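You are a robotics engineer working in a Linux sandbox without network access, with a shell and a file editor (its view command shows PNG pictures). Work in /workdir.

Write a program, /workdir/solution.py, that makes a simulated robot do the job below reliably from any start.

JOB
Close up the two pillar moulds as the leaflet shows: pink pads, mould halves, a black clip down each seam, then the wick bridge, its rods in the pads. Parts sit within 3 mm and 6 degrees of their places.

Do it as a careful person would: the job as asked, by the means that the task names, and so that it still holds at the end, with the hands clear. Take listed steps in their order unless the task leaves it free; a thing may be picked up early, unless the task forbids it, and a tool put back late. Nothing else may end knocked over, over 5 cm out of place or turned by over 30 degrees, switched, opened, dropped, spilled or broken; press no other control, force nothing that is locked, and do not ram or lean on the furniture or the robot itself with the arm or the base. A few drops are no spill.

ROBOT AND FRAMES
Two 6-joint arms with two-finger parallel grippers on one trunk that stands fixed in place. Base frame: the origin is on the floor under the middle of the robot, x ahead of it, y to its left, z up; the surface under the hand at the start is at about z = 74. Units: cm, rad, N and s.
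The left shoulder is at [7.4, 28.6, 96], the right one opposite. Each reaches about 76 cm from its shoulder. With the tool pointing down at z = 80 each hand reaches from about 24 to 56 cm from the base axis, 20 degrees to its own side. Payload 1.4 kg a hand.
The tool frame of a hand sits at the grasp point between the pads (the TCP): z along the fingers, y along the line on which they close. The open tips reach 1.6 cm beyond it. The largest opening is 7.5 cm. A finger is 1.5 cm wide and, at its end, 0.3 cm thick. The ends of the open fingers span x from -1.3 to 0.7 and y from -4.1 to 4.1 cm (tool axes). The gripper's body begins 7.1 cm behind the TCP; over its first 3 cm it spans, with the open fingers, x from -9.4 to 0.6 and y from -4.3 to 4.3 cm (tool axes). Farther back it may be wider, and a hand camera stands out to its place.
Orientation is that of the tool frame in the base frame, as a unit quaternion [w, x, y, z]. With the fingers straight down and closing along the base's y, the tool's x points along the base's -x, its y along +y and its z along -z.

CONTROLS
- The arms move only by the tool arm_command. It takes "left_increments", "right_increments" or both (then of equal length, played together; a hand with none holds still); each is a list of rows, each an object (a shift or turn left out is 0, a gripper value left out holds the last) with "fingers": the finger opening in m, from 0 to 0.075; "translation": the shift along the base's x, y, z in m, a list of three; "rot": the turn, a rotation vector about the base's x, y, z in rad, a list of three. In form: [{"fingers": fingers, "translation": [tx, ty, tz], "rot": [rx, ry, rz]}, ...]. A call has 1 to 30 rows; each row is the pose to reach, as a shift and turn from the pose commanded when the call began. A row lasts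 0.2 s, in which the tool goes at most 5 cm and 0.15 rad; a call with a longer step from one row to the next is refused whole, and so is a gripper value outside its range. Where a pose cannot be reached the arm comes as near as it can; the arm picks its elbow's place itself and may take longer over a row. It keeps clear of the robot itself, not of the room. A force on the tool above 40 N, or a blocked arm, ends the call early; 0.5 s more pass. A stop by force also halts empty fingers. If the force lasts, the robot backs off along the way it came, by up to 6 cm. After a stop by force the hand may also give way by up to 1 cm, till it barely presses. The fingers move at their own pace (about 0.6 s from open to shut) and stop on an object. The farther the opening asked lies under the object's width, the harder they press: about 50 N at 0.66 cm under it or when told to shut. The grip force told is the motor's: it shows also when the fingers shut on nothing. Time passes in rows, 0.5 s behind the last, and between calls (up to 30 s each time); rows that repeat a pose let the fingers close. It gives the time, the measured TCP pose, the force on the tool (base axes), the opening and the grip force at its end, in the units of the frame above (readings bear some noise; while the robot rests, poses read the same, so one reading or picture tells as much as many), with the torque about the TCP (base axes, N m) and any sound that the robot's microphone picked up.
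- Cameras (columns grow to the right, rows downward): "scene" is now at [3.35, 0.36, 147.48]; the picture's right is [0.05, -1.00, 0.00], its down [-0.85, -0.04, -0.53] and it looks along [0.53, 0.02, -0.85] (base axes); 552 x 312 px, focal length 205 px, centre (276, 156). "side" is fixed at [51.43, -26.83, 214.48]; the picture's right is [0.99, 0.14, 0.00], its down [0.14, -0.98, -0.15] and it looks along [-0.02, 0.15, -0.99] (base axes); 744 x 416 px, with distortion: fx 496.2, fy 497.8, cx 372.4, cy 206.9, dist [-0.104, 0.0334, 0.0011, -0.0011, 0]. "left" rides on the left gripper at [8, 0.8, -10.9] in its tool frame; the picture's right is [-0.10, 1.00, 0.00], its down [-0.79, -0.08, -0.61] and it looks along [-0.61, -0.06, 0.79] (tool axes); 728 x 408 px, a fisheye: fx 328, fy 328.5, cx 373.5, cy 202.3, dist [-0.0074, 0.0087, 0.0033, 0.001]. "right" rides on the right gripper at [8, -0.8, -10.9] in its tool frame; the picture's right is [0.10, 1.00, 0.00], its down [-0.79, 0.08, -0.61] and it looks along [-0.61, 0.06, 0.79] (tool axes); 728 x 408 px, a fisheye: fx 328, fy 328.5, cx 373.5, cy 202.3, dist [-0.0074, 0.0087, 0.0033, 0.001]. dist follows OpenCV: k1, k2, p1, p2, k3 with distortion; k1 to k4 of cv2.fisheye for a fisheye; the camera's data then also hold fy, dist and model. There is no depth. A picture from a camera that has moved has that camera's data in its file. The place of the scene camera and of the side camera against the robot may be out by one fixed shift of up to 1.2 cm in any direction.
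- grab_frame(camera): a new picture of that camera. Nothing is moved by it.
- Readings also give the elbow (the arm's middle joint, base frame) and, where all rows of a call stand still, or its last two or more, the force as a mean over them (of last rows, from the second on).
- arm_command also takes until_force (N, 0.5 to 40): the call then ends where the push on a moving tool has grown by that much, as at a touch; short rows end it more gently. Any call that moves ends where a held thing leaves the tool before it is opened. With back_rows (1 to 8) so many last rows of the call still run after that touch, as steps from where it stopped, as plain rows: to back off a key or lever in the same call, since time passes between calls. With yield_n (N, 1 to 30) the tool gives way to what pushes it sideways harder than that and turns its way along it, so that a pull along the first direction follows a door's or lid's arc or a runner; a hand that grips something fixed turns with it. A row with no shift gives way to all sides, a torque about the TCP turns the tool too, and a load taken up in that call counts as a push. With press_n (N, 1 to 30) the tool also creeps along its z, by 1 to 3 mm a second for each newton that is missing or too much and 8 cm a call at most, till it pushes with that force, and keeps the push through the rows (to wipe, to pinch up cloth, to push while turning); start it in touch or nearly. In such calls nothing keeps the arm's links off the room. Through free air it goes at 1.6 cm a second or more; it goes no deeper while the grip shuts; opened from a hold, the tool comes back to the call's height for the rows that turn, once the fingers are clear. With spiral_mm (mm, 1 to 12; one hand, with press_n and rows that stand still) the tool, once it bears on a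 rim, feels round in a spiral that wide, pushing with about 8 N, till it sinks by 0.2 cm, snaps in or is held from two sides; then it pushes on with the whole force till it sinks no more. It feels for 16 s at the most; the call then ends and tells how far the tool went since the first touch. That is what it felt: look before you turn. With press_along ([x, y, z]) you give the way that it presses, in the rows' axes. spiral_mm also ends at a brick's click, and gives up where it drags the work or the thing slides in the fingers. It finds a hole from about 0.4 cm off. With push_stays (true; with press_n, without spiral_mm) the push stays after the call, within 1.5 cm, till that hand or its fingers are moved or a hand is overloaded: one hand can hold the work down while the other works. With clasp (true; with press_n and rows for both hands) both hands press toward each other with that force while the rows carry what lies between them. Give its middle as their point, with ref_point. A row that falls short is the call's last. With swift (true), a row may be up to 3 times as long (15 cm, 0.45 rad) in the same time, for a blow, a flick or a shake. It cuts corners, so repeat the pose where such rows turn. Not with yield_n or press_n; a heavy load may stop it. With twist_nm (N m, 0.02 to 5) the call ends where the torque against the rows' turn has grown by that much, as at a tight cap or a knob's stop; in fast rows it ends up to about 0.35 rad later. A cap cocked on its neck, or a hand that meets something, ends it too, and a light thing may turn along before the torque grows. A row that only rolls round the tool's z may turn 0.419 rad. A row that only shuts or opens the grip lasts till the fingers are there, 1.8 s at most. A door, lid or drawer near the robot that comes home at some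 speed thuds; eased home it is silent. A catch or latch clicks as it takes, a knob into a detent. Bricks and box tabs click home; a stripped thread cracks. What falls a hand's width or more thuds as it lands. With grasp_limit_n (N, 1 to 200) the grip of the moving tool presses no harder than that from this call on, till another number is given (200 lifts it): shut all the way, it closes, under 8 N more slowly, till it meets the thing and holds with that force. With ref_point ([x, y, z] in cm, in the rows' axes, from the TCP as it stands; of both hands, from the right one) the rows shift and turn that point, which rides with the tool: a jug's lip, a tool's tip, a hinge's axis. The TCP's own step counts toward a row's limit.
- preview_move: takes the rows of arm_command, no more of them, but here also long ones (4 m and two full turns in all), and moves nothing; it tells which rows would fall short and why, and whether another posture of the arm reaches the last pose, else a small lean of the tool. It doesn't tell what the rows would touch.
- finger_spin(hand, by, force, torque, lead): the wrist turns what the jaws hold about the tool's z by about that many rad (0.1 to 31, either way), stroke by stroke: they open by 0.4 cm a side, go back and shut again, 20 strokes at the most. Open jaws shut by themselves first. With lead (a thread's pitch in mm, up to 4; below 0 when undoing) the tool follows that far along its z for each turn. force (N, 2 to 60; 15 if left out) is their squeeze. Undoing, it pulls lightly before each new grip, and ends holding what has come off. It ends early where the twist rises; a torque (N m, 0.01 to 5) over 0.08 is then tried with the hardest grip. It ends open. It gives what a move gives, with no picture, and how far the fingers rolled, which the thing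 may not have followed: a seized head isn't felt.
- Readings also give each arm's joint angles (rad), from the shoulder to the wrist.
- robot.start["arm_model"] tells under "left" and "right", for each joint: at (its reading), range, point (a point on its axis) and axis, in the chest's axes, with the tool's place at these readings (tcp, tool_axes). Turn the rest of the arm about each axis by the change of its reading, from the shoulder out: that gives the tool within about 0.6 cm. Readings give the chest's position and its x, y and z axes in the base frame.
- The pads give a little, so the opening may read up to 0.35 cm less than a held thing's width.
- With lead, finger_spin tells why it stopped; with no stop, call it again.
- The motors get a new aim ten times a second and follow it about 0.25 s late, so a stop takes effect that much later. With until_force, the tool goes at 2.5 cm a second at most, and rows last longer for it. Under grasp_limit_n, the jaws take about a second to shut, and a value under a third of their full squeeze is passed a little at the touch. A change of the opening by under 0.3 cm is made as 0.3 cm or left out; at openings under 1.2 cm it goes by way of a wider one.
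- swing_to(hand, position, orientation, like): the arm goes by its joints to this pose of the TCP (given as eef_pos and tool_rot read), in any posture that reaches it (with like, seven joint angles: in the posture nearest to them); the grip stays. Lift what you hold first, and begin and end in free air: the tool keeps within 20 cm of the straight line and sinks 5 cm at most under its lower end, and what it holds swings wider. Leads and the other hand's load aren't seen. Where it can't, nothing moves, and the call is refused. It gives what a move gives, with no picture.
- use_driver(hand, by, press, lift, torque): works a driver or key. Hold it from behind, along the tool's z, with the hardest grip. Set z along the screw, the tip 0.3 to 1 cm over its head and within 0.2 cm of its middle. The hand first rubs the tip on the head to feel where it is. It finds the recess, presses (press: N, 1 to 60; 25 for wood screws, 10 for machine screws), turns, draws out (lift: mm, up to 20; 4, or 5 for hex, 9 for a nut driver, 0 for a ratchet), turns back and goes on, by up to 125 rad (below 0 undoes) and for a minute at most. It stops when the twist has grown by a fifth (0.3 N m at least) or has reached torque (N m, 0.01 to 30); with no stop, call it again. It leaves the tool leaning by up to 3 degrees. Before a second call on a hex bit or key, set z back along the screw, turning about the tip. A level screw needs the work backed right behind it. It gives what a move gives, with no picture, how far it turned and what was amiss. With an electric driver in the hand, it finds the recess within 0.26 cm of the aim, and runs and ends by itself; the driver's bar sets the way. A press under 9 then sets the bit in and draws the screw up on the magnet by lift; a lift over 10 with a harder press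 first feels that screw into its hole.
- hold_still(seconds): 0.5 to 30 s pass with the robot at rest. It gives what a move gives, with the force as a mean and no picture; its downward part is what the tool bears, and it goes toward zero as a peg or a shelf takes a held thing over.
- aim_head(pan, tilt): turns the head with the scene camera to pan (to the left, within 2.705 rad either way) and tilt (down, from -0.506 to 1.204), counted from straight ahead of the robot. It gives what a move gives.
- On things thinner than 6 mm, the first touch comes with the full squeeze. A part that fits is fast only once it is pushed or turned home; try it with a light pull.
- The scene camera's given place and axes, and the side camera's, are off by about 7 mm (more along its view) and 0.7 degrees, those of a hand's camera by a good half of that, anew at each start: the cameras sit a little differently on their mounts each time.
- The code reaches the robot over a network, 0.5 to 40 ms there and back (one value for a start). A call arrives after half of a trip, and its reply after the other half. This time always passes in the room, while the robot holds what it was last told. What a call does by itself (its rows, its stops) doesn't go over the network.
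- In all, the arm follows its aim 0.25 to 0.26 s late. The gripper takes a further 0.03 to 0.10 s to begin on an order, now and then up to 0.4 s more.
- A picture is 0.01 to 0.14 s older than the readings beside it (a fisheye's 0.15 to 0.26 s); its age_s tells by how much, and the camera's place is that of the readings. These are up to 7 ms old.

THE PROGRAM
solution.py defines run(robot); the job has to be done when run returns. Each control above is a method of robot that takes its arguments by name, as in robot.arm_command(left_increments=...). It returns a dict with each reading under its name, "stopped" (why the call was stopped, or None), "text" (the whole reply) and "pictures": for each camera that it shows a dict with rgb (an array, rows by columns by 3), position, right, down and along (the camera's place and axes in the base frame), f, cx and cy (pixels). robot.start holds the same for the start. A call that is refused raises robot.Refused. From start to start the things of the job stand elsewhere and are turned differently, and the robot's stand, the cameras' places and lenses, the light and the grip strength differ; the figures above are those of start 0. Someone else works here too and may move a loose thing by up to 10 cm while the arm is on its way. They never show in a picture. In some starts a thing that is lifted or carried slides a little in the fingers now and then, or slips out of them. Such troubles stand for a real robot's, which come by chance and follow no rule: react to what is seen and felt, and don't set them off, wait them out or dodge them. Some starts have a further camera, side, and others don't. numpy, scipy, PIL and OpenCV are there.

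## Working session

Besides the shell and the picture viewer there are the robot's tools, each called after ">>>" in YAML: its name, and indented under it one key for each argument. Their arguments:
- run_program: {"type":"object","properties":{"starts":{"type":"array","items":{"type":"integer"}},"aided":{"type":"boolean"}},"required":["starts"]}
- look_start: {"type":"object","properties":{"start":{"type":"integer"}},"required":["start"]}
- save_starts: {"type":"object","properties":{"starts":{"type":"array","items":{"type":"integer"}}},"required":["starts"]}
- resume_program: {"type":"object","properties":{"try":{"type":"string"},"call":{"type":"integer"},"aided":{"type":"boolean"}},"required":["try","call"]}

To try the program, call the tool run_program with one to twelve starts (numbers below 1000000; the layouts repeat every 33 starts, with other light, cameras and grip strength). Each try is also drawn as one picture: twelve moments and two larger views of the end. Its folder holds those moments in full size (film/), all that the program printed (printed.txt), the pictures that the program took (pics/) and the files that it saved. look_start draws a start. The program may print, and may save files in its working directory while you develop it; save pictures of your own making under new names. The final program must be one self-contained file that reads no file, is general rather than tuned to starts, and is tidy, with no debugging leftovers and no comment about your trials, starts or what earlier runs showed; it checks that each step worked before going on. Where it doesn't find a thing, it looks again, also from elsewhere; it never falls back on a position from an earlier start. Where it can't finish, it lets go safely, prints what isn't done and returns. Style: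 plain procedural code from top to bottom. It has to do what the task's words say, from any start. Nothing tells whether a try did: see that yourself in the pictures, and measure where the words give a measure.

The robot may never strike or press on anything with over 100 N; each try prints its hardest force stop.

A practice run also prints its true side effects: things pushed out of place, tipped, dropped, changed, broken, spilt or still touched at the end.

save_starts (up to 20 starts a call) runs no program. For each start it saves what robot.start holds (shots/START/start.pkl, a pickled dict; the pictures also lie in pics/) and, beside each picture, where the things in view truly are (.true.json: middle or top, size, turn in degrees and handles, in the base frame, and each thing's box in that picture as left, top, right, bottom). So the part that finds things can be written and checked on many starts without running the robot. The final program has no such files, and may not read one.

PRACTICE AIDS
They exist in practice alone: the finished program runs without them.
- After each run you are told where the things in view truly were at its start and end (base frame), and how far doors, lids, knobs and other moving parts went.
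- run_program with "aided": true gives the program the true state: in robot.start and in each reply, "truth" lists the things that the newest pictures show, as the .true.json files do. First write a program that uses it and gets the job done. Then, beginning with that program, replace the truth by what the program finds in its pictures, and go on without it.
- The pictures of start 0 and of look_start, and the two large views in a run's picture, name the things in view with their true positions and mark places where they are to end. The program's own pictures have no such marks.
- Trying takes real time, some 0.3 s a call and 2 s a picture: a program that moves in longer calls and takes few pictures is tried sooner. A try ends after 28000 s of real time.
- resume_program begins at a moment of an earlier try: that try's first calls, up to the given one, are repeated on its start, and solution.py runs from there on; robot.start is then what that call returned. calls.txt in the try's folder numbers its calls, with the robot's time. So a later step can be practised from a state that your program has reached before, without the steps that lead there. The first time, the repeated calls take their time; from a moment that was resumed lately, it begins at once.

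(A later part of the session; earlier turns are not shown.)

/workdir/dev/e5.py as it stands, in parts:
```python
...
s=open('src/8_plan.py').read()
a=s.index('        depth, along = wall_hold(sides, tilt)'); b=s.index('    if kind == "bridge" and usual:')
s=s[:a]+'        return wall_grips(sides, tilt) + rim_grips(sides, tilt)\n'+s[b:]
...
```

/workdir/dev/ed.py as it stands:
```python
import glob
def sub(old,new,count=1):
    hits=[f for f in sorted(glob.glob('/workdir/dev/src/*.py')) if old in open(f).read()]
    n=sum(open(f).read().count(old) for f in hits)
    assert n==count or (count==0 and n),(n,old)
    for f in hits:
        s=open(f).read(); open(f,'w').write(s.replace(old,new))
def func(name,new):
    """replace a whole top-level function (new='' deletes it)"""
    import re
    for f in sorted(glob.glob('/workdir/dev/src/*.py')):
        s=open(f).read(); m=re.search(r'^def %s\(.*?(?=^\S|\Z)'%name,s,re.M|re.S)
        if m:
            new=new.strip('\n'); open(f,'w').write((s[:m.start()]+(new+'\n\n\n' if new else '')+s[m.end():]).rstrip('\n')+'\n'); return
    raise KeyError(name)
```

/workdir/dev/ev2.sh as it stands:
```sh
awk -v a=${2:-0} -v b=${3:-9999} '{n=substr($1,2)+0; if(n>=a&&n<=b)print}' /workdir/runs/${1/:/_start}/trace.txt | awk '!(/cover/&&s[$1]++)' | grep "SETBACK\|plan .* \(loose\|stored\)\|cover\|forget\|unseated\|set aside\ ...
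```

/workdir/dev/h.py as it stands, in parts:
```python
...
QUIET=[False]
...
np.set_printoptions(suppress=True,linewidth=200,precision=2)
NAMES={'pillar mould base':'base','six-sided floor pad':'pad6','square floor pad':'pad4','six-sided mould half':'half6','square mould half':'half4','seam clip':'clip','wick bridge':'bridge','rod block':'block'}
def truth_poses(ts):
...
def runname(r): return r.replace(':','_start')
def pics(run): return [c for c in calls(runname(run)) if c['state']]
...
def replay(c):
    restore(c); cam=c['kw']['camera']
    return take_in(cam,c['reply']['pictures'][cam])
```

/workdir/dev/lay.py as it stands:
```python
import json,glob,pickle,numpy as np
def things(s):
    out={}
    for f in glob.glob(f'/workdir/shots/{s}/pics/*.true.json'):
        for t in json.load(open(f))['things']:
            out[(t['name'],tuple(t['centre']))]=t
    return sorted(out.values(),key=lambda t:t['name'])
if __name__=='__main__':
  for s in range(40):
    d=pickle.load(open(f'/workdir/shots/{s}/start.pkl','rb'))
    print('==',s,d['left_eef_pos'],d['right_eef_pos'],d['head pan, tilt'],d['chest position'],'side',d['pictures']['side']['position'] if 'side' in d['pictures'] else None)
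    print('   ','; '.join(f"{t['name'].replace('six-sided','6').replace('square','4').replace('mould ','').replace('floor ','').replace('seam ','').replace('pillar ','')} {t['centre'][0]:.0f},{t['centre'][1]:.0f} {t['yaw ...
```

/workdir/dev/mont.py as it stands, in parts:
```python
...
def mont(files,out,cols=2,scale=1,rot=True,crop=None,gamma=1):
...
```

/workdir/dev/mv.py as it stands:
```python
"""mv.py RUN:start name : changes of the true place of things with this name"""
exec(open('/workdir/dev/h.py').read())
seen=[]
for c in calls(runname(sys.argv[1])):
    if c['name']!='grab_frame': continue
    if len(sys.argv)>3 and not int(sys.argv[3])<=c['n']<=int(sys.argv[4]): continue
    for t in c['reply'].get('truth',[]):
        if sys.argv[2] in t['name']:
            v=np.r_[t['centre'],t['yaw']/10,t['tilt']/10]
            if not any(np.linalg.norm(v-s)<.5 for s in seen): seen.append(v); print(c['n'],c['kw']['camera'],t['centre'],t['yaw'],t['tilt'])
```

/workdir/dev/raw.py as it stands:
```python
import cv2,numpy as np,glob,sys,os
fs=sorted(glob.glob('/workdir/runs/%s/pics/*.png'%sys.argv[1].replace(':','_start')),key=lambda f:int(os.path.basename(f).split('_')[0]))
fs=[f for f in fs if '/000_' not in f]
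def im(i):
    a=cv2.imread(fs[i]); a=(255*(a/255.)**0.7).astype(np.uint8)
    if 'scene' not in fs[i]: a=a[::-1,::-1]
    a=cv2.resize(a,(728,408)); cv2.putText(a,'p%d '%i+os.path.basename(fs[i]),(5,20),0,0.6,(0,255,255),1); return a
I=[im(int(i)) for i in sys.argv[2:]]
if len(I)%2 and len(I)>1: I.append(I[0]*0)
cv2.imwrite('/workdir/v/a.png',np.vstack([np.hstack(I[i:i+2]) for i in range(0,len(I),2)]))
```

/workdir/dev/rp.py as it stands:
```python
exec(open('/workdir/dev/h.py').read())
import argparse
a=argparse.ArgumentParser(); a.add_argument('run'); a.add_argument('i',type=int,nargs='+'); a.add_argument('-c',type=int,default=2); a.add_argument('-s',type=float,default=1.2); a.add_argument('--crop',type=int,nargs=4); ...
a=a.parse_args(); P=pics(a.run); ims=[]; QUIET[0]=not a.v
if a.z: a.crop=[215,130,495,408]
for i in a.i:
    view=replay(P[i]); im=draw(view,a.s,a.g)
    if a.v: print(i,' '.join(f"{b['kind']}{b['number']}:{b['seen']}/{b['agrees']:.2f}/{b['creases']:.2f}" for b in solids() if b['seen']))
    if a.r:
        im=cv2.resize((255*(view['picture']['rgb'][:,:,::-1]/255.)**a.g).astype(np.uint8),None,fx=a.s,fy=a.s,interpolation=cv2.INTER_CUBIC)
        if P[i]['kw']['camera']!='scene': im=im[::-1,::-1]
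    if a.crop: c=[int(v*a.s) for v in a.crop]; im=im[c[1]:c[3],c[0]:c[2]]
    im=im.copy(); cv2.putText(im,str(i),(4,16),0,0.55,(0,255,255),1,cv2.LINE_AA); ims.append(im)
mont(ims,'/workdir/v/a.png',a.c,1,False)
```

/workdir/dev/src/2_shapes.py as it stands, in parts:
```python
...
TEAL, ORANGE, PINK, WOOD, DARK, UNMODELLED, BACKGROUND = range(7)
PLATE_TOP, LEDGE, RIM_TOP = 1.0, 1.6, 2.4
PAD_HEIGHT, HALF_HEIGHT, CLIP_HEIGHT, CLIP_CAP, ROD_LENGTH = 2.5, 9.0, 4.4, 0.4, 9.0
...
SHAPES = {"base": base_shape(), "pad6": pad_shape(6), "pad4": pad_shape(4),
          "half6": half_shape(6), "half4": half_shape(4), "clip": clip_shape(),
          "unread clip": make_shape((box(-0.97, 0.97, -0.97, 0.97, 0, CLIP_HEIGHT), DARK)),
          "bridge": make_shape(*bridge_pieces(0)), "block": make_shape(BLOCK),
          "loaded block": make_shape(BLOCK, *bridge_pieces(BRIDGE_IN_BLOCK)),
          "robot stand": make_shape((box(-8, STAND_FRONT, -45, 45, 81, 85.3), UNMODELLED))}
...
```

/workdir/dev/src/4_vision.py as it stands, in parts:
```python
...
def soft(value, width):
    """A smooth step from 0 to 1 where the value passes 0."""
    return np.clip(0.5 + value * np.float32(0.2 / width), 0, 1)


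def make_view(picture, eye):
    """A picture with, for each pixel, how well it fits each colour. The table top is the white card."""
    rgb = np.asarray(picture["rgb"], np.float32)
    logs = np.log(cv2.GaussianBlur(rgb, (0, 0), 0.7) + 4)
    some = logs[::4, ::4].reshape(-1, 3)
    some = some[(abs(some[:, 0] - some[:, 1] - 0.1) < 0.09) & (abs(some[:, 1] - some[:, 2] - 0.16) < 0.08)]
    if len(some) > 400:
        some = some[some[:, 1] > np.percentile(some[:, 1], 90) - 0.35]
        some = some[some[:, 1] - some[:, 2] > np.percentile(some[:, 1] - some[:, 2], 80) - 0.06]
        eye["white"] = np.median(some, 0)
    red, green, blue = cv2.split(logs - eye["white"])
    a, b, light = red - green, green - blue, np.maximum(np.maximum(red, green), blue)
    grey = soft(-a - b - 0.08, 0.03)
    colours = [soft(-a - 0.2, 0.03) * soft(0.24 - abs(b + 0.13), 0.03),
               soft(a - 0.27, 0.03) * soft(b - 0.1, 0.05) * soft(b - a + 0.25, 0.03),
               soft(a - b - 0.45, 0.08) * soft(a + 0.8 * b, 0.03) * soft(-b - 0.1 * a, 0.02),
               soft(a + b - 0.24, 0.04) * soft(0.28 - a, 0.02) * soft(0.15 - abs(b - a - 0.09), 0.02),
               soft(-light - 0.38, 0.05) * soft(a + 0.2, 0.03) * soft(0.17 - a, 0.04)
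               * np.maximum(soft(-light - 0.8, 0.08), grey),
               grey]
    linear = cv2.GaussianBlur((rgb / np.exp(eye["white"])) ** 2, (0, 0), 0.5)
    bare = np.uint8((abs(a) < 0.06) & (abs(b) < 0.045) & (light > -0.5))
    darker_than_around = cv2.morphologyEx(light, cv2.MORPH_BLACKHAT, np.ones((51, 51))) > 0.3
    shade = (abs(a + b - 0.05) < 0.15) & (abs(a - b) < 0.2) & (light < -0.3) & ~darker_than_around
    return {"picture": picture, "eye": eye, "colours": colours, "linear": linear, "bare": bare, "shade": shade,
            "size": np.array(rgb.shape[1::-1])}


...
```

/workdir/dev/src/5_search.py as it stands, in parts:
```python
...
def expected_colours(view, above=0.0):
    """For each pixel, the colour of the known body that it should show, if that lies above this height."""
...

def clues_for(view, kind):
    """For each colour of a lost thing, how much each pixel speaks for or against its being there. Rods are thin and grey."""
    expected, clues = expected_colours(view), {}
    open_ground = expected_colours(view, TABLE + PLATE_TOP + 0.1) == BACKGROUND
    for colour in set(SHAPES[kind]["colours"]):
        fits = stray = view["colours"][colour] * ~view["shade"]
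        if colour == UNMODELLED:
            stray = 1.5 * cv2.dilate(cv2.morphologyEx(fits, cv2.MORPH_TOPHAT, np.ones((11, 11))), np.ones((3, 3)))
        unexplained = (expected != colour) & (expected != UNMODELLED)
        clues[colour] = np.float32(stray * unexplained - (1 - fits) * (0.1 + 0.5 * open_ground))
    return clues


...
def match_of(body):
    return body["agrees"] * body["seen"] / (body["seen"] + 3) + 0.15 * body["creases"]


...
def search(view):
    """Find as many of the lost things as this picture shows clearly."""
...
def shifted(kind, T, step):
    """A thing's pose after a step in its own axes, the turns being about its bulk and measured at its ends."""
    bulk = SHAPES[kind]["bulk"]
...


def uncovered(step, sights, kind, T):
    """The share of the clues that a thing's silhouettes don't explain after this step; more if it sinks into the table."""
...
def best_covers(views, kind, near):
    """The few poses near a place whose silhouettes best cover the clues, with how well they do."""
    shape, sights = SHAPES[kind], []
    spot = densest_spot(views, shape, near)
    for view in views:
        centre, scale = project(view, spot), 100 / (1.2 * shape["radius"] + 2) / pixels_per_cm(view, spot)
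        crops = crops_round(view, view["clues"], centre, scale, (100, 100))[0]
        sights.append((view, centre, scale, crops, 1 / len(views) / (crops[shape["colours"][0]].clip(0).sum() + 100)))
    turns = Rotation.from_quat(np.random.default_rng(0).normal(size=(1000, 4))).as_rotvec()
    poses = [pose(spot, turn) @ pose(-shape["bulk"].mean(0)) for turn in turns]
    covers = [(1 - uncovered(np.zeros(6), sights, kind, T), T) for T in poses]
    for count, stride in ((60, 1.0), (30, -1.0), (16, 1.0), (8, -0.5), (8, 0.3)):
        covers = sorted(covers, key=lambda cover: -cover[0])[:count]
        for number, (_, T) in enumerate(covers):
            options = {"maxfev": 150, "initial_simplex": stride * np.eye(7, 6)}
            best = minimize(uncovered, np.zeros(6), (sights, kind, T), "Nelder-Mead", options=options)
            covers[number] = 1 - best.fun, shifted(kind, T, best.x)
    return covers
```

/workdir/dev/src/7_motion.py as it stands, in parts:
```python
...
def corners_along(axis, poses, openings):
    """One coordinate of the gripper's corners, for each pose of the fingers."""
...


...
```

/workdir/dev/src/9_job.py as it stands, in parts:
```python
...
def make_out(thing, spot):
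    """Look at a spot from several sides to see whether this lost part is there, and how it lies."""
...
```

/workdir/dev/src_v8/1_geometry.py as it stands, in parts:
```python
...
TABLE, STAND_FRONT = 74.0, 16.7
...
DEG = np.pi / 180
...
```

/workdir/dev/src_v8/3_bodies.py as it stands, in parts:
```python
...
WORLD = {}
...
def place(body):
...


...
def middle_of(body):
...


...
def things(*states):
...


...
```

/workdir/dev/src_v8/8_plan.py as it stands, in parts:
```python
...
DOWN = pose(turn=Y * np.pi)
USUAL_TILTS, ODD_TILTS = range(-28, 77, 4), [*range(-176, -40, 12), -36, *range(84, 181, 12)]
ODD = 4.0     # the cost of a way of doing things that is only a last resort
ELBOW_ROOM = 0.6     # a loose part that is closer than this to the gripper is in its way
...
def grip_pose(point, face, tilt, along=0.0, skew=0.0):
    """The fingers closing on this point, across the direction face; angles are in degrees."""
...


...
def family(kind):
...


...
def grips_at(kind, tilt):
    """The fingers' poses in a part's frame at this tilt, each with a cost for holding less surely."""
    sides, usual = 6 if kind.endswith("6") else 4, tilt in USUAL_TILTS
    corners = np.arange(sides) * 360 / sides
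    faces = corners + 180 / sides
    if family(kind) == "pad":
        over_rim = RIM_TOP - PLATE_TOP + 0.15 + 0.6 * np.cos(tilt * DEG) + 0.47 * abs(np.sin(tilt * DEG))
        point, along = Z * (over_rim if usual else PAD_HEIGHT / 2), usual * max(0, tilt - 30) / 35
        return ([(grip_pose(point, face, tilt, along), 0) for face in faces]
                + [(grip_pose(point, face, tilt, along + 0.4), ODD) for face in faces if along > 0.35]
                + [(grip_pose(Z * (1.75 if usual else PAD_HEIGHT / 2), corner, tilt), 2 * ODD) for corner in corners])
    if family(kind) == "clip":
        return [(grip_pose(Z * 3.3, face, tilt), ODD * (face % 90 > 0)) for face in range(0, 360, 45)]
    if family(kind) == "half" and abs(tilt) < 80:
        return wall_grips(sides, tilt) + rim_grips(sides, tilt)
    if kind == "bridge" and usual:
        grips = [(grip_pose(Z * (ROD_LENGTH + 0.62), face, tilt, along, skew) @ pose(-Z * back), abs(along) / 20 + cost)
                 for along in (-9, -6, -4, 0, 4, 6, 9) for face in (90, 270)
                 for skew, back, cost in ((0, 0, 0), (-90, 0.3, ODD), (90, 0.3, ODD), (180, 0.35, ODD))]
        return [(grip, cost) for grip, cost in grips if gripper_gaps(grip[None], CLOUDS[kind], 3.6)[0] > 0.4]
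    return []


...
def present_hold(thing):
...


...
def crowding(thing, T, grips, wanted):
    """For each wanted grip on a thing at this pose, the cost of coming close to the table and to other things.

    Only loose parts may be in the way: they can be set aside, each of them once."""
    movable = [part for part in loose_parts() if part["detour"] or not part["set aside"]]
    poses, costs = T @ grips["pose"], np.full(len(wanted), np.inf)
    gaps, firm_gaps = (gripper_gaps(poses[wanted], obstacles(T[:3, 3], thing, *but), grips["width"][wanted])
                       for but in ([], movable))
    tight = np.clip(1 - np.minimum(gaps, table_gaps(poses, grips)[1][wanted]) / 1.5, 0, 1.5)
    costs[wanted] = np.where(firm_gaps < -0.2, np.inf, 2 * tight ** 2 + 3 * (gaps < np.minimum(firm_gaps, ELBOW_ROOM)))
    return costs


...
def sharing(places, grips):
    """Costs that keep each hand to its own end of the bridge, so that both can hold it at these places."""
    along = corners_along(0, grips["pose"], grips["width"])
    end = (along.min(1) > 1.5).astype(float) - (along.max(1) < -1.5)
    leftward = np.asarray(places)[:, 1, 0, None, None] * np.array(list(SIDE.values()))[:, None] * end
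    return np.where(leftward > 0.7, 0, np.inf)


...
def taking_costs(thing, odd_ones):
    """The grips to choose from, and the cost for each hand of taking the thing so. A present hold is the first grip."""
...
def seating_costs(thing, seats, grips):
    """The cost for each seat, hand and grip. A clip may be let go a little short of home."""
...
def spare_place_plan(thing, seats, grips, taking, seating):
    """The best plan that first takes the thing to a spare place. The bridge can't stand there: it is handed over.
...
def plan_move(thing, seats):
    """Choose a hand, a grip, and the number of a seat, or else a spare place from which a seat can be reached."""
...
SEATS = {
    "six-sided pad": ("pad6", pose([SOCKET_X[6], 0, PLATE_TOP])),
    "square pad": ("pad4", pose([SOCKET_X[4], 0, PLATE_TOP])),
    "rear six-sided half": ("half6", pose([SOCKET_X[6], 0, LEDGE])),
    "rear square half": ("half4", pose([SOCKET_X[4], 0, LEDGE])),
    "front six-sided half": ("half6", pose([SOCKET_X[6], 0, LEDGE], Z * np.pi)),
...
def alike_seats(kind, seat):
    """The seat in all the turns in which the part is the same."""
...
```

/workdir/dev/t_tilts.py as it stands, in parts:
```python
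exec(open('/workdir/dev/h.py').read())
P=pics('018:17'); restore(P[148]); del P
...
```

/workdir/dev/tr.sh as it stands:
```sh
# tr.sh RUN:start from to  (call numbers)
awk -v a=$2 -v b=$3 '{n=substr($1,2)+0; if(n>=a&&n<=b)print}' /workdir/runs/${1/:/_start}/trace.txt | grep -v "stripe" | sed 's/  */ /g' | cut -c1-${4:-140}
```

```bash
cd /workdir/dev; for a in 012:17:364 013:12:360 013:29:306 014:1:516 015:56:372 016:22:468; do r=${a%:*}; n=${a##*:}; echo "== $r"; sh tr.sh $r $((n-30)) $n 150 | grep "plan bridge\|closed\|slid\|REPLY\|SETBACK\|pressed" | tail -7; done
```

```text
== 012:17
[345 p145 t511] pressed 0.0 [0.3 0.1 2.2] [ 0.6 2.1 -0.5] [ 1.3 -0.1 1.2]
[347 p146 t513] pressed 0.0 [ 1.7 0.3 -0.1] [ 0.6 -1.3 -0.1] [-0.9 -0.2 1.6]
[351 p147 t517] plan bridge stored left tilt 12 extra 0.3 cost 1.43 direct 1.43 pick 0.0 seat 0.99 None
[363 p152 t536] closed 1.51
[364 p152 t539] REPLY stopped in row 8 (left hand): the held thing left the tool; the commanded pose is now the measured one stopped in row 8 (left ha
[364 p152 t539] SETBACK stopped in row 8 (left hand): the held thing left the tool; the commanded pose is now the measured one
[364 p152 t539] SETBACK the part slipped out of the fingers
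== 013:12
[344 p141 t544] pressed 0.0 [-1.1 -0.9 14.4] [-1.7 1.5 -0.2] [-2.7 1. 1.1]
[346 p142 t546] pressed 0.0 [ 0.6 -0.2 0.3] [-0.5 0.1 -0.4] [-0.1 0. 3.6]
[350 p143 t552] plan bridge stored left tilt 4 extra 0.0 cost 0.88 direct 0.88 pick 0.0 seat 0.88 None
[359 p147 t565] closed 1.5
[360 p147 t567] REPLY stopped in row 6 (left hand): the held thing left the tool; the commanded pose is now the measured one stopped in row 6 (left ha
[360 p147 t567] SETBACK stopped in row 6 (left hand): the held thing left the tool; the commanded pose is now the measured one
[360 p147 t567] SETBACK the part slipped out of the fingers
== 013:29
[292 p121 t450] pressed 0.0 [-0.6 0.2 -0.7] [ 0.2 0.2 -0.1] [-0.2 0.8 2.9]
[296 p122 t455] plan bridge stored left tilt 4 extra 0.0 cost 0.85 direct 0.85 pick 0.0 seat 0.85 None
[303 p125 t468] closed 1.5
[305 p126 t470] plan bridge held left tilt 0 extra 0.0 cost 0.95 direct 0.95 pick 0.0 seat 0.86 None
[306 p126 t472] REPLY stopped in row 4 (left hand): the held thing left the tool; the commanded pose is now the measured one heard: thud, thud stopped
[306 p126 t472] SETBACK stopped in row 4 (left hand): the held thing left the tool; the commanded pose is now the measured one
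[306 p126 t472] SETBACK the part slipped out of the fingers
== 014:1
[499 p211 t732] pressed 0.0 [-0.1 0.6 12.8] [ 0.1 0.3 -0.3] [ 0.5 -0.9 1.1]
[501 p212 t734] pressed 0.0 [-0.2 0.5 -0.1] [-0.1 -0.1 -0.5] [2.7 0.1 4.7]
[505 p213 t739] plan bridge stored left tilt 52 extra 0.4 cost 6.2 direct inf pick 0.2 seat 1.34 [ 32. -35.]
[515 p217 t759] closed 1.52
[516 p217 t761] REPLY stopped in row 8 (left hand): the held thing left the tool; the commanded pose is now the measured one stopped in row 8 (left ha
[516 p217 t761] SETBACK stopped in row 8 (left hand): the held thing left the tool; the commanded pose is now the measured one
[516 p217 t761] SETBACK the part slipped out of the fingers
== 015:56
[354 p144 t555] pressed 0.0 [ 0.7 -0.3 0.2] [ 0.6 -0.1 -0.6]
[358 p145 t560] plan bridge stored left tilt 4 extra 0.0 cost 0.88 direct 0.88 pick 0.0 seat 0.88 None
[368 p149 t579] closed 1.52
[371 p150 t583] plan bridge held left tilt 0 extra 0.0 cost 1.1 direct 1.1 pick 0.0 seat 0.85 None
[372 p150 t587] REPLY stopped in row 10 (left hand): the held thing left the tool; the commanded pose is now the measured one heard: thud stopped in r
[372 p150 t587] SETBACK stopped in row 10 (left hand): the held thing left the tool; the commanded pose is now the measured one
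[372 p150 t587] SETBACK the part slipped out of the fingers
== 016:22
[450 p179 t877] pressed 0.0 [ 0.1 -0.1 12.8] [ 1.3 -0.1 0.5]
[452 p180 t879] pressed 0.0 [ 0.1 -0.3 1.4] [-0.4 -0.1 0.3]
[456 p181 t884] plan bridge stored left tilt 4 extra 0.0 cost 0.88 direct 0.88 pick 0.0 seat 0.88 None
[467 p185 t904] closed 1.52
[468 p185 t905] REPLY stopped in row 5 (left hand): the held thing left the tool; the commanded pose is now the measured one stopped in row 5 (left ha
[468 p185 t905] SETBACK stopped in row 5 (left hand): the held thing left the tool; the commanded pose is now the measured one
[468 p185 t905] SETBACK the part slipped out of the fingers
```

```bash
cd /workdir/dev; export OMP_NUM_THREADS=1; python - <<'E'
from ed import *
sub('''[*range(-176, -40, 12), -36, *range(84, 181, 12)]''','''[*range(-172, -50, 12), -44, -36, *range(84, 181, 12)]''')
sub('''        point, along = Z * (over_rim if usual else PAD_HEIGHT / 2), usual * max(0, tilt - 30) / 35
        return ([(grip_pose(point, face, tilt, along), 0) for face in faces]
                + [(grip_pose(point, face, tilt, along + 0.4), ODD) for face in faces if along > 0.35]
                + [(grip_pose(Z * (1.75 if usual else PAD_HEIGHT / 2), corner, tilt), 2 * ODD) for corner in corners])
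    if family(kind) == "clip":
        return [(grip_pose(Z * 3.3, face, tilt), ODD * (face % 90 > 0)) for face in range(0, 360, 45)]
''','''        point, along = Z * over_rim if usual else middle, usual * max(0, tilt - 30) / 35
        return ([(grip_pose(point, face, tilt, along), 0) for face in faces]
                + [(grip_pose(point, face, tilt, along + 0.4), ODD) for face in faces if along > 0.35]
                + [(grip_pose(Z * (PAD_HEIGHT - over_rim), face, tilt), 0.5) for face in faces if abs(tilt) > 120]
                + [(grip_pose(Z * 1.75 if usual else middle, corner, tilt), 2 * ODD) for corner in corners] + by_the_ends)
    if family(kind) == "clip":
        point = Z * (3.3 if abs(tilt) < 100 else 1.1)
        return [(grip_pose(point, face, tilt), ODD * (face % 90 > 0)) for face in range(0, 360, 45)] + by_the_ends
''')
sub('''0.6 * np.cos(tilt * DEG) + 0.47''','''0.6 * abs(np.cos(tilt * DEG)) + 0.47''')
sub('''    faces = corners + 180 / sides
''','''    faces, middle = corners + 180 / sides, SHAPES[kind]["middle"]
    by_the_ends = [(grip_pose(middle, face, tilt, 0, skew), ODD) for face in faces for skew in (-90, 90) if tilt in range(0, 80, 16)]
''')
sub('''    costs[wanted] = np.where(firm_gaps < -0.2, np.inf, 2 * tight ** 2 + 3 * (gaps < np.minimum(firm_gaps, ELBOW_ROOM)))
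''','''    blocked, grazing = gaps < np.minimum(firm_gaps, ELBOW_ROOM), np.maximum(-firm_gaps, 0) / 0.2
    costs[wanted] = np.where(grazing > 1, np.inf, 2 * tight ** 2 + 3 * blocked + ODD * grazing)
''')
E
for s in 19 10; do echo == $s; bash ev2.sh 018:$s 0 9999 "plan bridge\|closed 1.[2-6]" | awk '/plan bridge/{f=1} f' | head -42; done
```

```text
== 19
[521 p207] plan bridge stored left tilt 20 extra 0.3 cost 1.91 pick 0.0 None
[531 p211] closed 1.51
[534 p212] plan bridge held left tilt 0 extra 0.0 cost 1.04 pick 0.0 None
[535 p212] !! FORCED drop of bridge 
[535 p212] !! the part slipped out of the fingers 
[548 p217] cover bridge 0.911 207 1.04 [52.2 26.9 75. ] [ 0.89 0.46 -0.05]
[548 p217] plan bridge left tilt 20 extra 4.4 cost 9.04 pick 4.0 [ 47. -26.]
[555 p220] closed 1.3
[557 p221] plan bridge held left tilt 0 extra 0.0 cost 14.43 pick 0.0 [ 33. -21.]
[568 p225] plan bridge right tilt -12 extra 4.4 cost 8.29 pick 4.0 [ 45. -26.]
[578 p228] closed 1.31
[580 p229] plan bridge held right tilt 0 extra 0.0 cost 13.96 pick 0.0 [ 39. -31.]
[591 p233] plan bridge right tilt -12 extra 4.4 cost 8.26 pick 4.0 [ 45. -26.]
[598 p236] closed 1.3
[600 p237] plan bridge held right tilt 0 extra 0.0 cost 13.86 pick 0.0 [ 39. -31.]
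[611 p241] plan bridge right tilt -12 extra 4.4 cost 8.26 pick 4.0 [ 45. -26.]
[618 p244] closed 1.31
[620 p245] plan bridge held right tilt 0 extra 0.0 cost 13.86 pick 0.0 [ 39. -31.]
[633 p250] plan bridge right tilt -12 extra 4.4 cost 8.26 pick 4.0 [ 45. -26.]
[643 p253] !! the fingers missed the part 
[643 p253] plan bridge right tilt -12 extra 4.4 cost 8.66 pick 4.0 [35. 31.]
[651 p255] !! the part is not to be seen between the fingers 
[662 p260] cover bridge 0.879 175 1.04 [ 51.2 -38.8 74.7] [ 0.98 -0.18 0.02]
[662 p260] plan bridge right tilt 20 extra 4.4 cost 8.48 pick 4.0 [ 51. -35.]
[672 p264] closed 1.28
[674 p265] plan bridge held right tilt 0 extra 0.0 cost 3.79 pick 0.0 [ 51. -35.]
[675 p265] !! stopped in row 4 (right hand): the held thing left the tool; the commanded pose is now the measu
[675 p265] !! the part slipped out of the fingers 
[687 p270] cover bridge 0.835 179 0.81 [ 54.4 -38.8 79.3] [ 0.28 -0.06 -0.96]
[687 p270] plan bridge right tilt -12 extra 4.4 cost 19.82 pick 4.2 [ 35. -41.]
[700 p274] !! the hand meets something 
[700 p274] plan bridge right tilt -20 extra 4.4 cost 12.98 pick 4.2 [ 43. -23.]
[716 p279] !! the hand meets something 
[716 p279] plan bridge right tilt -24 extra 4.4 cost 13.11 pick 4.2 [ 43. -23.]
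[728 p282] !! the hand meets something 
[728 p282] plan bridge right tilt -24 extra 4.4 cost 16.8 pick 4.2 [ 43. -23.]
[742 p286] !! the hand meets something 
== 10
[537 p212] plan bridge stored left tilt 12 extra 0.0 cost 1.37 pick 0.0 None
[544 p215] closed 1.5
[547 p216] plan bridge held left tilt 0 extra 0.0 cost 1.32 pick 0.0 None
[548 p216] !! FORCED drop of bridge 
[548 p216] !! the part slipped out of the fingers 
[567 p221] cover bridge 0.68 189 0.78 [62.9 -0.4 79.3] [ 0.09 0.02 -1. ]
[567 p221] plan bridge left tilt 52 extra 4.4 cost 21.4 pick 5.69 [ 50. -23.]
[577 p226] forget bridge 24
[578 p226] !! stopped in row 4 (left hand): the force on the tool passed its limit at 40 N (the readings are f
[595 p231] cover bridge 0.706 199 1.0 [63. -0.5 79.4] [ 0.04 -0.01 -1. ]
[595 p231] plan bridge left tilt -28 extra 4.4 cost 22.54 pick 5.91 [29. 28.]
[605 p232] !! the hand meets something 
[605 p232] plan bridge left tilt 40 extra 4.4 cost 22.51 pick 6.02 [ 43. -32.]
[609 p232] !! stopped in row 16 (left hand): the force on the tool passed its limit at 40 N (the readings are 
[609 p232] plan bridge left tilt 52 extra 4.3 cost 24.85 pick 6.35 [ 46. -17.]
[613 p232] !! stopped in row 5 (left hand): the force on the tool passed its limit at 40 N (the readings are f
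[613 p232] plan bridge left tilt 52 extra 4.4 cost 26.17 pick 9.82 [ 53. -20.]
[624 p237] closed 1.51
[626 p238] plan bridge held left tilt 0 extra 0.0 cost 13.63 pick 0.0 [ 48. -14.]
[628 p239] plan bridge held right tilt -12 extra 0.4 cost 4.25 pick 0.0 [ 35. -14.]
[637 p243] closed 1.51
[644 p244] plan bridge held right tilt 0 extra 0.0 cost 3.76 pick 0.0 [ 35. -14.]
[646 p245] plan bridge held left tilt 20 extra 0.4 cost 2.47 pick 0.0 None
[654 p248] closed 1.51
[660 p249] plan bridge held left tilt 0 extra 0.0 cost 1.03 pick 0.0 None
[682 p259] seated bridge [ 0.1 -1.4 0. 0.1 -0.4 0.3] 198 0.95
```

```bash
cd /workdir/dev; export OMP_NUM_THREADS=1; python - <<'E'
exec(open('/workdir/dev/h.py').read())
P=pics('018:19'); QUIET[0]=True
for i in (221,229,265):
    replay(P[i]); th=things('held')[0]; g=present_hold(th)
    print(i,g['pose'][0][:3],corners_along(0,g['pose'],g['width']),place(th)[:3,2])
    grips,taking=taking_costs(th,False); seats=[place(WORLD['base'])@s for s in alike_seats(*SEATS['wick bridge'])]
    seating=seating_costs(th,seats,grips).min(0); print('seat',seating.min(1),seating[:,0])
    r=spare_place_plan(th,seats,grips,taking,seating); print(r[:3],r[4][:3])
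replay(P[225]); th=WORLD['bodies'][-1]; QUIET[0]=False
h,g,n,sp=plan_move(th,seats); print(g[:3],corners_along(0,g[None],np.array([1.3])),sp[:3])
E
python raw.py 018:10 221 225 226 232
```

```text
221 [[-0.95 -0.    0.32 -9.01]
 [ 0.32 -0.02  0.95 -0.92]
 [ 0.    1.    0.02  9.61]] [[ -9.15  -9.15  -8.2   -8.21  -1.38  -1.4  -12.07 -12.1  -20.4  -20.41 -22.44 -22.45]] [ 0.88  0.46 -0.08]
seat [1.39 2.32] [inf inf]
(np.float64(inf), np.int64(0), np.int64(0)) [[  0.77   0.64  -0.    44.  ]
 [  0.64  -0.77   0.   -35.  ]
 [  0.    -0.    -1.    84.3 ]]
229 [[ 1.   -0.01  0.07 -9.24]
 [-0.07  0.02  1.   -0.92]
 [-0.01 -1.    0.02  9.62]] [[ -8.42  -8.43  -9.42  -9.43 -19.58 -19.64  -8.67  -8.73  -1.23  -1.26   0.13   0.11]] [0.98 0.18 0.04]
seat [1.41 2.28] [inf inf]
(np.float64(inf), np.int64(0), np.int64(0)) [[  0.77   0.64  -0.    44.  ]
 [  0.64  -0.77   0.   -35.  ]
 [  0.    -0.    -1.    84.3 ]]
265 [[ 0.94  0.   -0.35  9.14]
 [-0.35 -0.   -0.94  1.43]
 [-0.    1.   -0.    9.62]] [[ 9.24  9.24  8.31  8.31  1.73  1.73 12.36 12.36 20.69 20.69 22.76 22.76]] [ 0.98 -0.18  0.  ]
seat [1.41 2.19] [inf inf]
(np.float64(3.789917324399885), np.int64(1), np.int64(0)) [[ -0.5    0.06  -0.86  51.45]
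 [ -0.87  -0.03   0.5  -34.57]
 [  0.     1.     0.07  90.37]]
plan bridge loose right tilt -12 extra 4.4 cost 8.28 direct 30.15 pick 4.0 seat 1.41 [ 45. -26.]
[[ 0.98 -0.    0.21 -9.47]
 [-0.21 -0.    0.98 -1.23]
 [-0.   -1.   -0.    9.62]] [[ -8.45  -8.45  -9.43  -9.43 -20.43 -20.43  -9.86  -9.86  -2.99  -2.99  -1.92  -1.92]] [[  0.5   -0.06  -0.86  45.45]
 [  0.87   0.03   0.5  -25.57]
 [  0.    -1.     0.07  90.37]]
```

View /workdir/v/a.png

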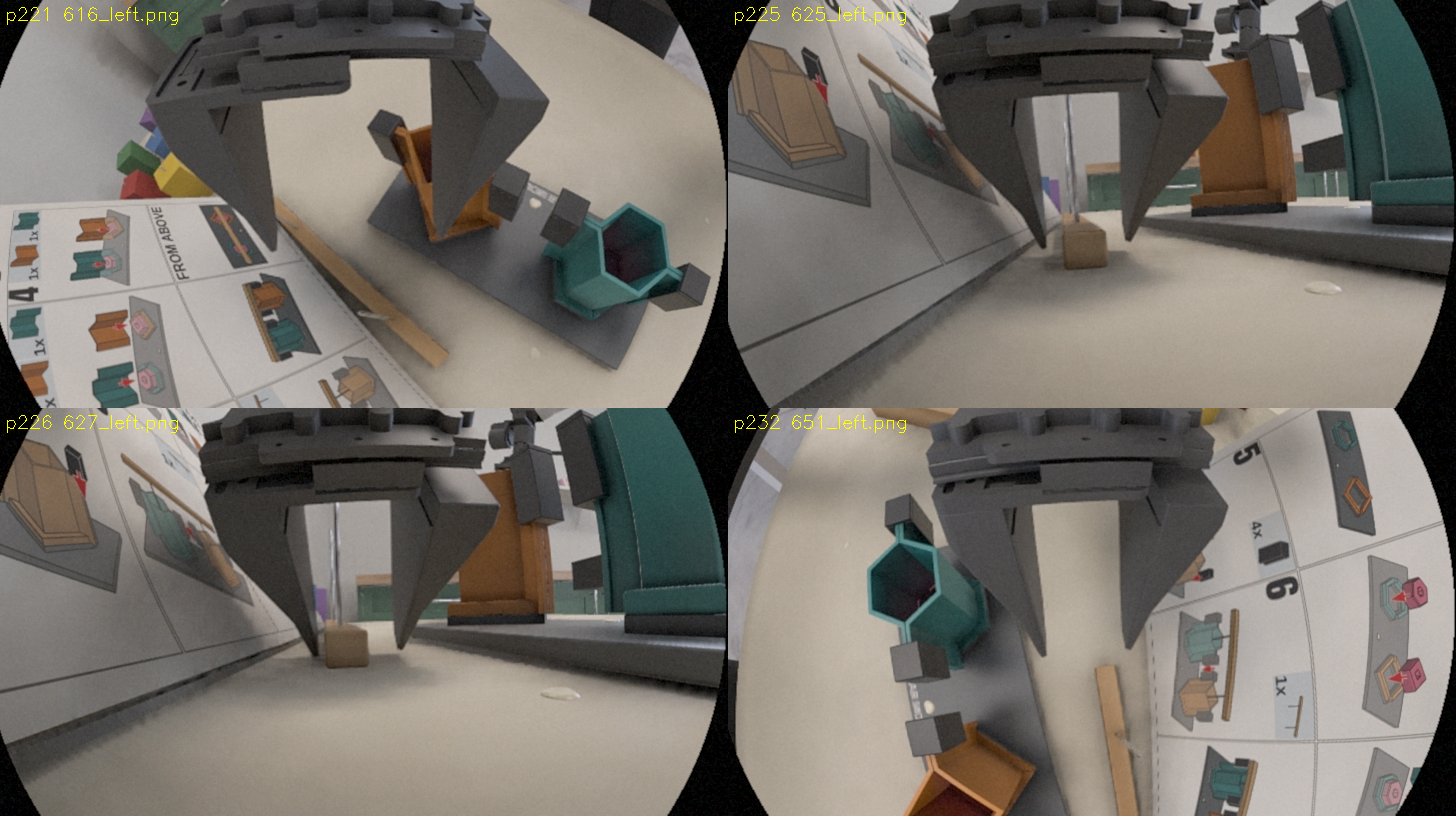

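```bash
cd /workdir/dev; export OMP_NUM_THREADS=1; python - <<'E'
from ed import *
sub('''    along = corners_along(0, grips["pose"], grips["width"])
    end = (along.min(1) > 1.5).astype(float) - (along.max(1) < -1.5)
''','''    along, margin = corners_along(0, grips["pose"], grips["width"]), 1.5 - 2 * grips["leeway"]
    end = (along.min(1) > margin).astype(float) - (along.max(1) < -margin)
''')
E
python mv.py 018:19 "wick bridge" 636 760; python rp.py 018:19 252 270 273 278 -s 1
```

```text
637 right [51.6, -39.1, 74.8] 79.0 90
674 right [51.4, -39.0, 77.9] 79.0 90
678 scene [51.5, -38.5, 74.8] 79.0 90
```

View /workdir/v/a.png

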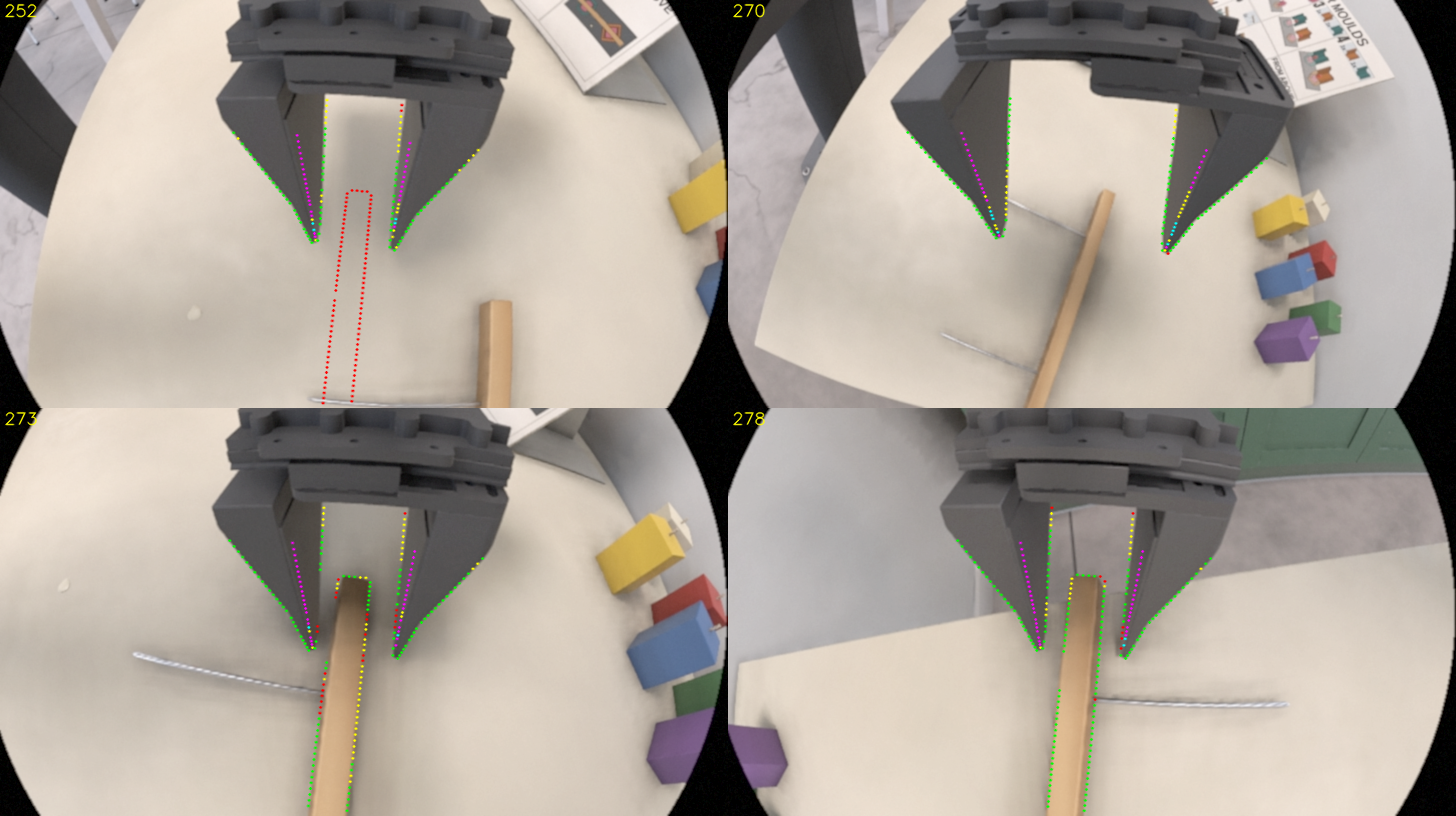

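```bash
cd /workdir/dev; export OMP_NUM_THREADS=1; cat t_re.py | head -30; grep -l "cover bridge" /workdir/runs/01[68]*/trace.txt | while read f; do echo -n "$(basename $(dirname $f)): "; grep "cover bridge" $f | awk '{print $2}' | uniq | tr '\n' ' '; echo; done; cat > t_rod.py <<'E'
exec(open('/workdir/dev/h.py').read())
QUIET[0]=True; ims=[]
for arg in sys.argv[1:]:
    run,l=arg.split('='); P=pics(run)
    for i in map(int,l.split(',')):
        view=replay(P[i]); cl=clues_for(view,'bridge')
        rgb=np.float32(view['picture']['rgb']); logs=np.log(cv2.GaussianBlur(rgb,(0,0),0.7)+4)
        blue=cv2.GaussianBlur(logs[...,2]-logs[...,0],(0,0),0.7); th=cv2.morphologyEx(blue,cv2.MORPH_TOPHAT,np.ones((11,11)))
        f=lambda x,lo,hi: cv2.applyColorMap(np.uint8(np.clip((x-lo)/(hi-lo),0,1)*255),cv2.COLORMAP_JET)
        ims+=[cv2.resize(x[::-1,::-1],None,fx=.66,fy=.66,interpolation=cv2.INTER_AREA) for x in (np.uint8(rgb[:,:,::-1]),f(cl[UNMODELLED],-.6,1.5),f(th,0,.15))]
mont(ims,'/workdir/v/a.png',3,1,False)
E
python t_rod.py 018:19=268,269,270 018:10=230
```

```text
exec(open('/workdir/dev/h.py').read())
QUIET[0]=True; P=pics(sys.argv[1]); ims=[]
for i in map(int,sys.argv[2:]):
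    view=replay(P[i]); th=things('held')[0]; first=th['first rest']; rng=np.random.default_rng(0); res=[]; m0=match_of(th); f=th['parent']
    for k in range(60):
        st=turned_about(pose(rng.normal(0,[.3,.05,.3]))@first,PINCH,rng.normal(0,3,3)*DEG)
        res.append(try_pose(view,th,st,spread(.3,.3,4,4,first[:3,3]-PINCH)))
    res.sort(key=lambda r:-r[0]); print(i,'was',round(m0,2),'fingers',as_step(f['T'])*np.repeat([10,1/DEG],3),f['seen'],round(f['agrees'],2))
    for s,T in res[:2]:
        D=T@inverse(first); print('  ',round(s,2),(apply(D,PINCH)-PINCH)*10,as_step(D)[3:]/DEG)
    th['T']=res[0][1]; ims.append(draw(view,1.7)[221:693,365:841])
mont(ims,'/workdir/v/a.png',3,1,False)
016_start14: p175 
016_start2: p160 
016_start22: p199 p208 
016_start6: p186 
018_start10: p221 p231 
018_start13: p214 
018_start19: p217 p260 p270 
018_start24: p158 
018_start3: p202 
```

View /workdir/v/a.png

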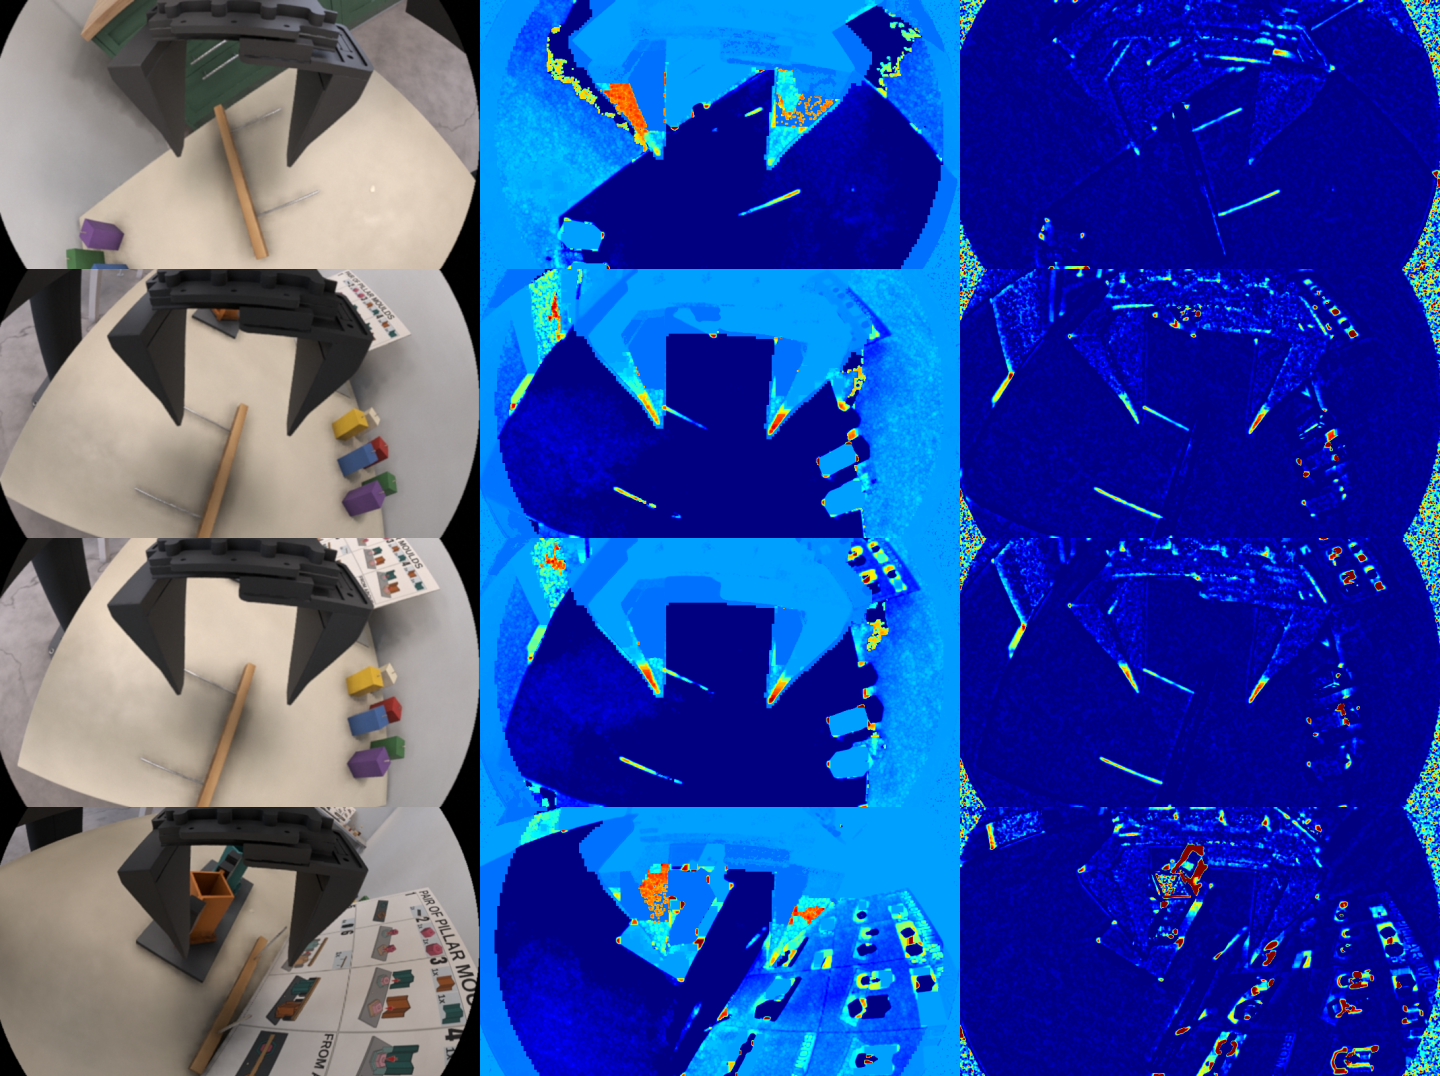

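```bash
cd /workdir/dev; export OMP_NUM_THREADS=1; cat > t_mo.py <<'E'
"""t_mo.py kind runs... : make_out again on recorded views"""
exec(open('/workdir/dev/h.py').read())
import re
QUIET[0]=True; kind=sys.argv[1]; true={v:k for k,v in NAMES.items()}[kind.split()[-1]]; ti=take_in
for run in sys.argv[2:]:
    ps=sorted({int(m) for m in re.findall(r' p(\d+) t\d+\] cover '+kind,open(f'/workdir/runs/{runname(run)}/trace.txt').read())})[:3]
    if not ps: continue
    P=pics(run)
    for p in ps:
        it=iter((p-2,p-1,p)); take_in=ti; views=[]
        for i in it:
            v=replay(P[i]); views.append({**v,'eye':dict(v['eye']),'clues':clues_for(v,kind)})
        th=[b for b in things('lost') if b['kind']==kind]
        if not th: continue
        th=th[0]; old=np.array(re.search(r' p%d t\d+\] cover %s.*?\[(.*?)\]'%(p,kind),open(f'/workdir/runs/{runname(run)}/trace.txt').read())[1].split(),float)
        ts=[t for i in (p-2,p-1,p) for t in P[i]['reply']['truth'] if t['name']==true]
        if not ts: continue
        t=min(ts,key=lambda t:np.linalg.norm(t['centre']-old))
        vi=iter(views); cf=clues_for; peer_at=lambda *a:{**next(vi),}; clues_for=lambda v,k:v['clues']; take_in=lambda *a:None
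        views[-1]['eye']=v['eye']; t0=time.time()
        make_out(th,old); clues_for=cf
        print(run,p,th['state'],'err',middle_of(th)-t['centre'],'tilt',t['tilt'],round(np.degrees(np.arccos(place(th)[2,2]))),'old err %.1f'%np.linalg.norm(old-t['centre']),'match %.2f'%match_of(th),'%.0fs'%(time.time()-t0),flush=True)
E
python - <<'E'
from ed import *
sub('''    grey = soft(-a - b - 0.08, 0.03)
''','''    thin_and_grey = cv2.morphologyEx(cv2.GaussianBlur(-a - b, (0, 0), 0.7), cv2.MORPH_TOPHAT, np.ones((11, 11)))
''')
sub('''               * np.maximum(soft(-light - 0.8, 0.08), grey),
               grey]''','''               * np.maximum(soft(-light - 0.8, 0.08), soft(-a - b - 0.08, 0.03)),
               soft(cv2.dilate(thin_and_grey, np.ones((3, 3))) - 0.035, 0.008)]''')
func('clues_for','''def clues_for(view, kind):
    """For each colour of a lost thing, how much each pixel speaks for or against its being there."""
    expected, clues = expected_colours(view), {}
    open_ground = expected_colours(view, TABLE + PLATE_TOP + 0.1) == BACKGROUND
    for colour in set(SHAPES[kind]["colours"]):
        if colour == UNMODELLED:     # the bridge's rods
            clues[colour] = np.float32(1.5 * view["colours"][colour] * open_ground - 0.3)
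        else:
            fits, unexplained = view["colours"][colour] * ~view["shade"], (expected != colour) & (expected != UNMODELLED)
            clues[colour] = np.float32(fits * unexplained - (1 - fits) * (0.1 + 0.5 * open_ground))
    return clues
''')
sub('''        for number, (_, T) in enumerate(covers):
''','''        for number, (_, T) in enumerate(covers):
            if kind == "bridge" and count < 20:
                rolls = [np.r_[0, 0, 0, X * roll] for roll in np.arange(-64, 64) * 0.05]
                T = shifted(kind, T, min(rolls, key=lambda roll: uncovered(roll, sights, kind, T)))
''')
E
python t_mo.py bridge 018:19 018:10 018:13 016:14 > /tmp/a1.txt 2>&1 & python t_mo.py bridge 016:2 016:22 016:6 018:24 018:3 > /tmp/a2.txt 2>&1; wait; cat /tmp/a1.txt /tmp/a2.txt
```

```text
018:19 217 loose err [-1.31  0.63 -0.04] tilt 92 92 old err 1.4 match 1.05 15s
018:19 260 loose err [-0.41  0.38 -0.07] tilt 90 89 old err 0.5 match 1.04 15s
018:19 270 loose err [-0.43  0.49  0.04] tilt 90 89 old err 5.4 match 1.01 14s
018:10 221 loose err [-1.1   0.39  0.25] tilt 180 179 old err 1.6 match 0.88 16s
018:10 231 loose err [-0.93  0.31  0.11] tilt 180 179 old err 1.1 match 1.02 17s
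018:13 214 loose err [ 0.28 -0.32  0.04] tilt 91 92 old err 0.6 match 0.98 13s
016:14 175 loose err [-0.32 -0.66  0.16] tilt 3 12 old err 0.4 match 0.72 12s
016:2 160 loose err [-0.35 -0.19 -0.02] tilt 94 92 old err 0.5 match 1.00 16s
016:22 199 loose err [ 1.05 -2.11  0.2 ] tilt 2 19 old err 0.5 match 0.60 13s
016:22 208 loose err [ 0.27 -0.8   0.11] tilt 90 91 old err 0.9 match 0.93 13s
016:6 186 loose err [-0.38  0.37  0.06] tilt 94 95 old err 0.4 match 0.98 13s
018:24 158 loose err [2.54 3.76 1.93] tilt 3 63 old err 0.8 match 0.54 13s
018:3 202 loose err [ 0.34  0.54 -0.04] tilt 90 90 old err 0.7 match 0.90 14s
```

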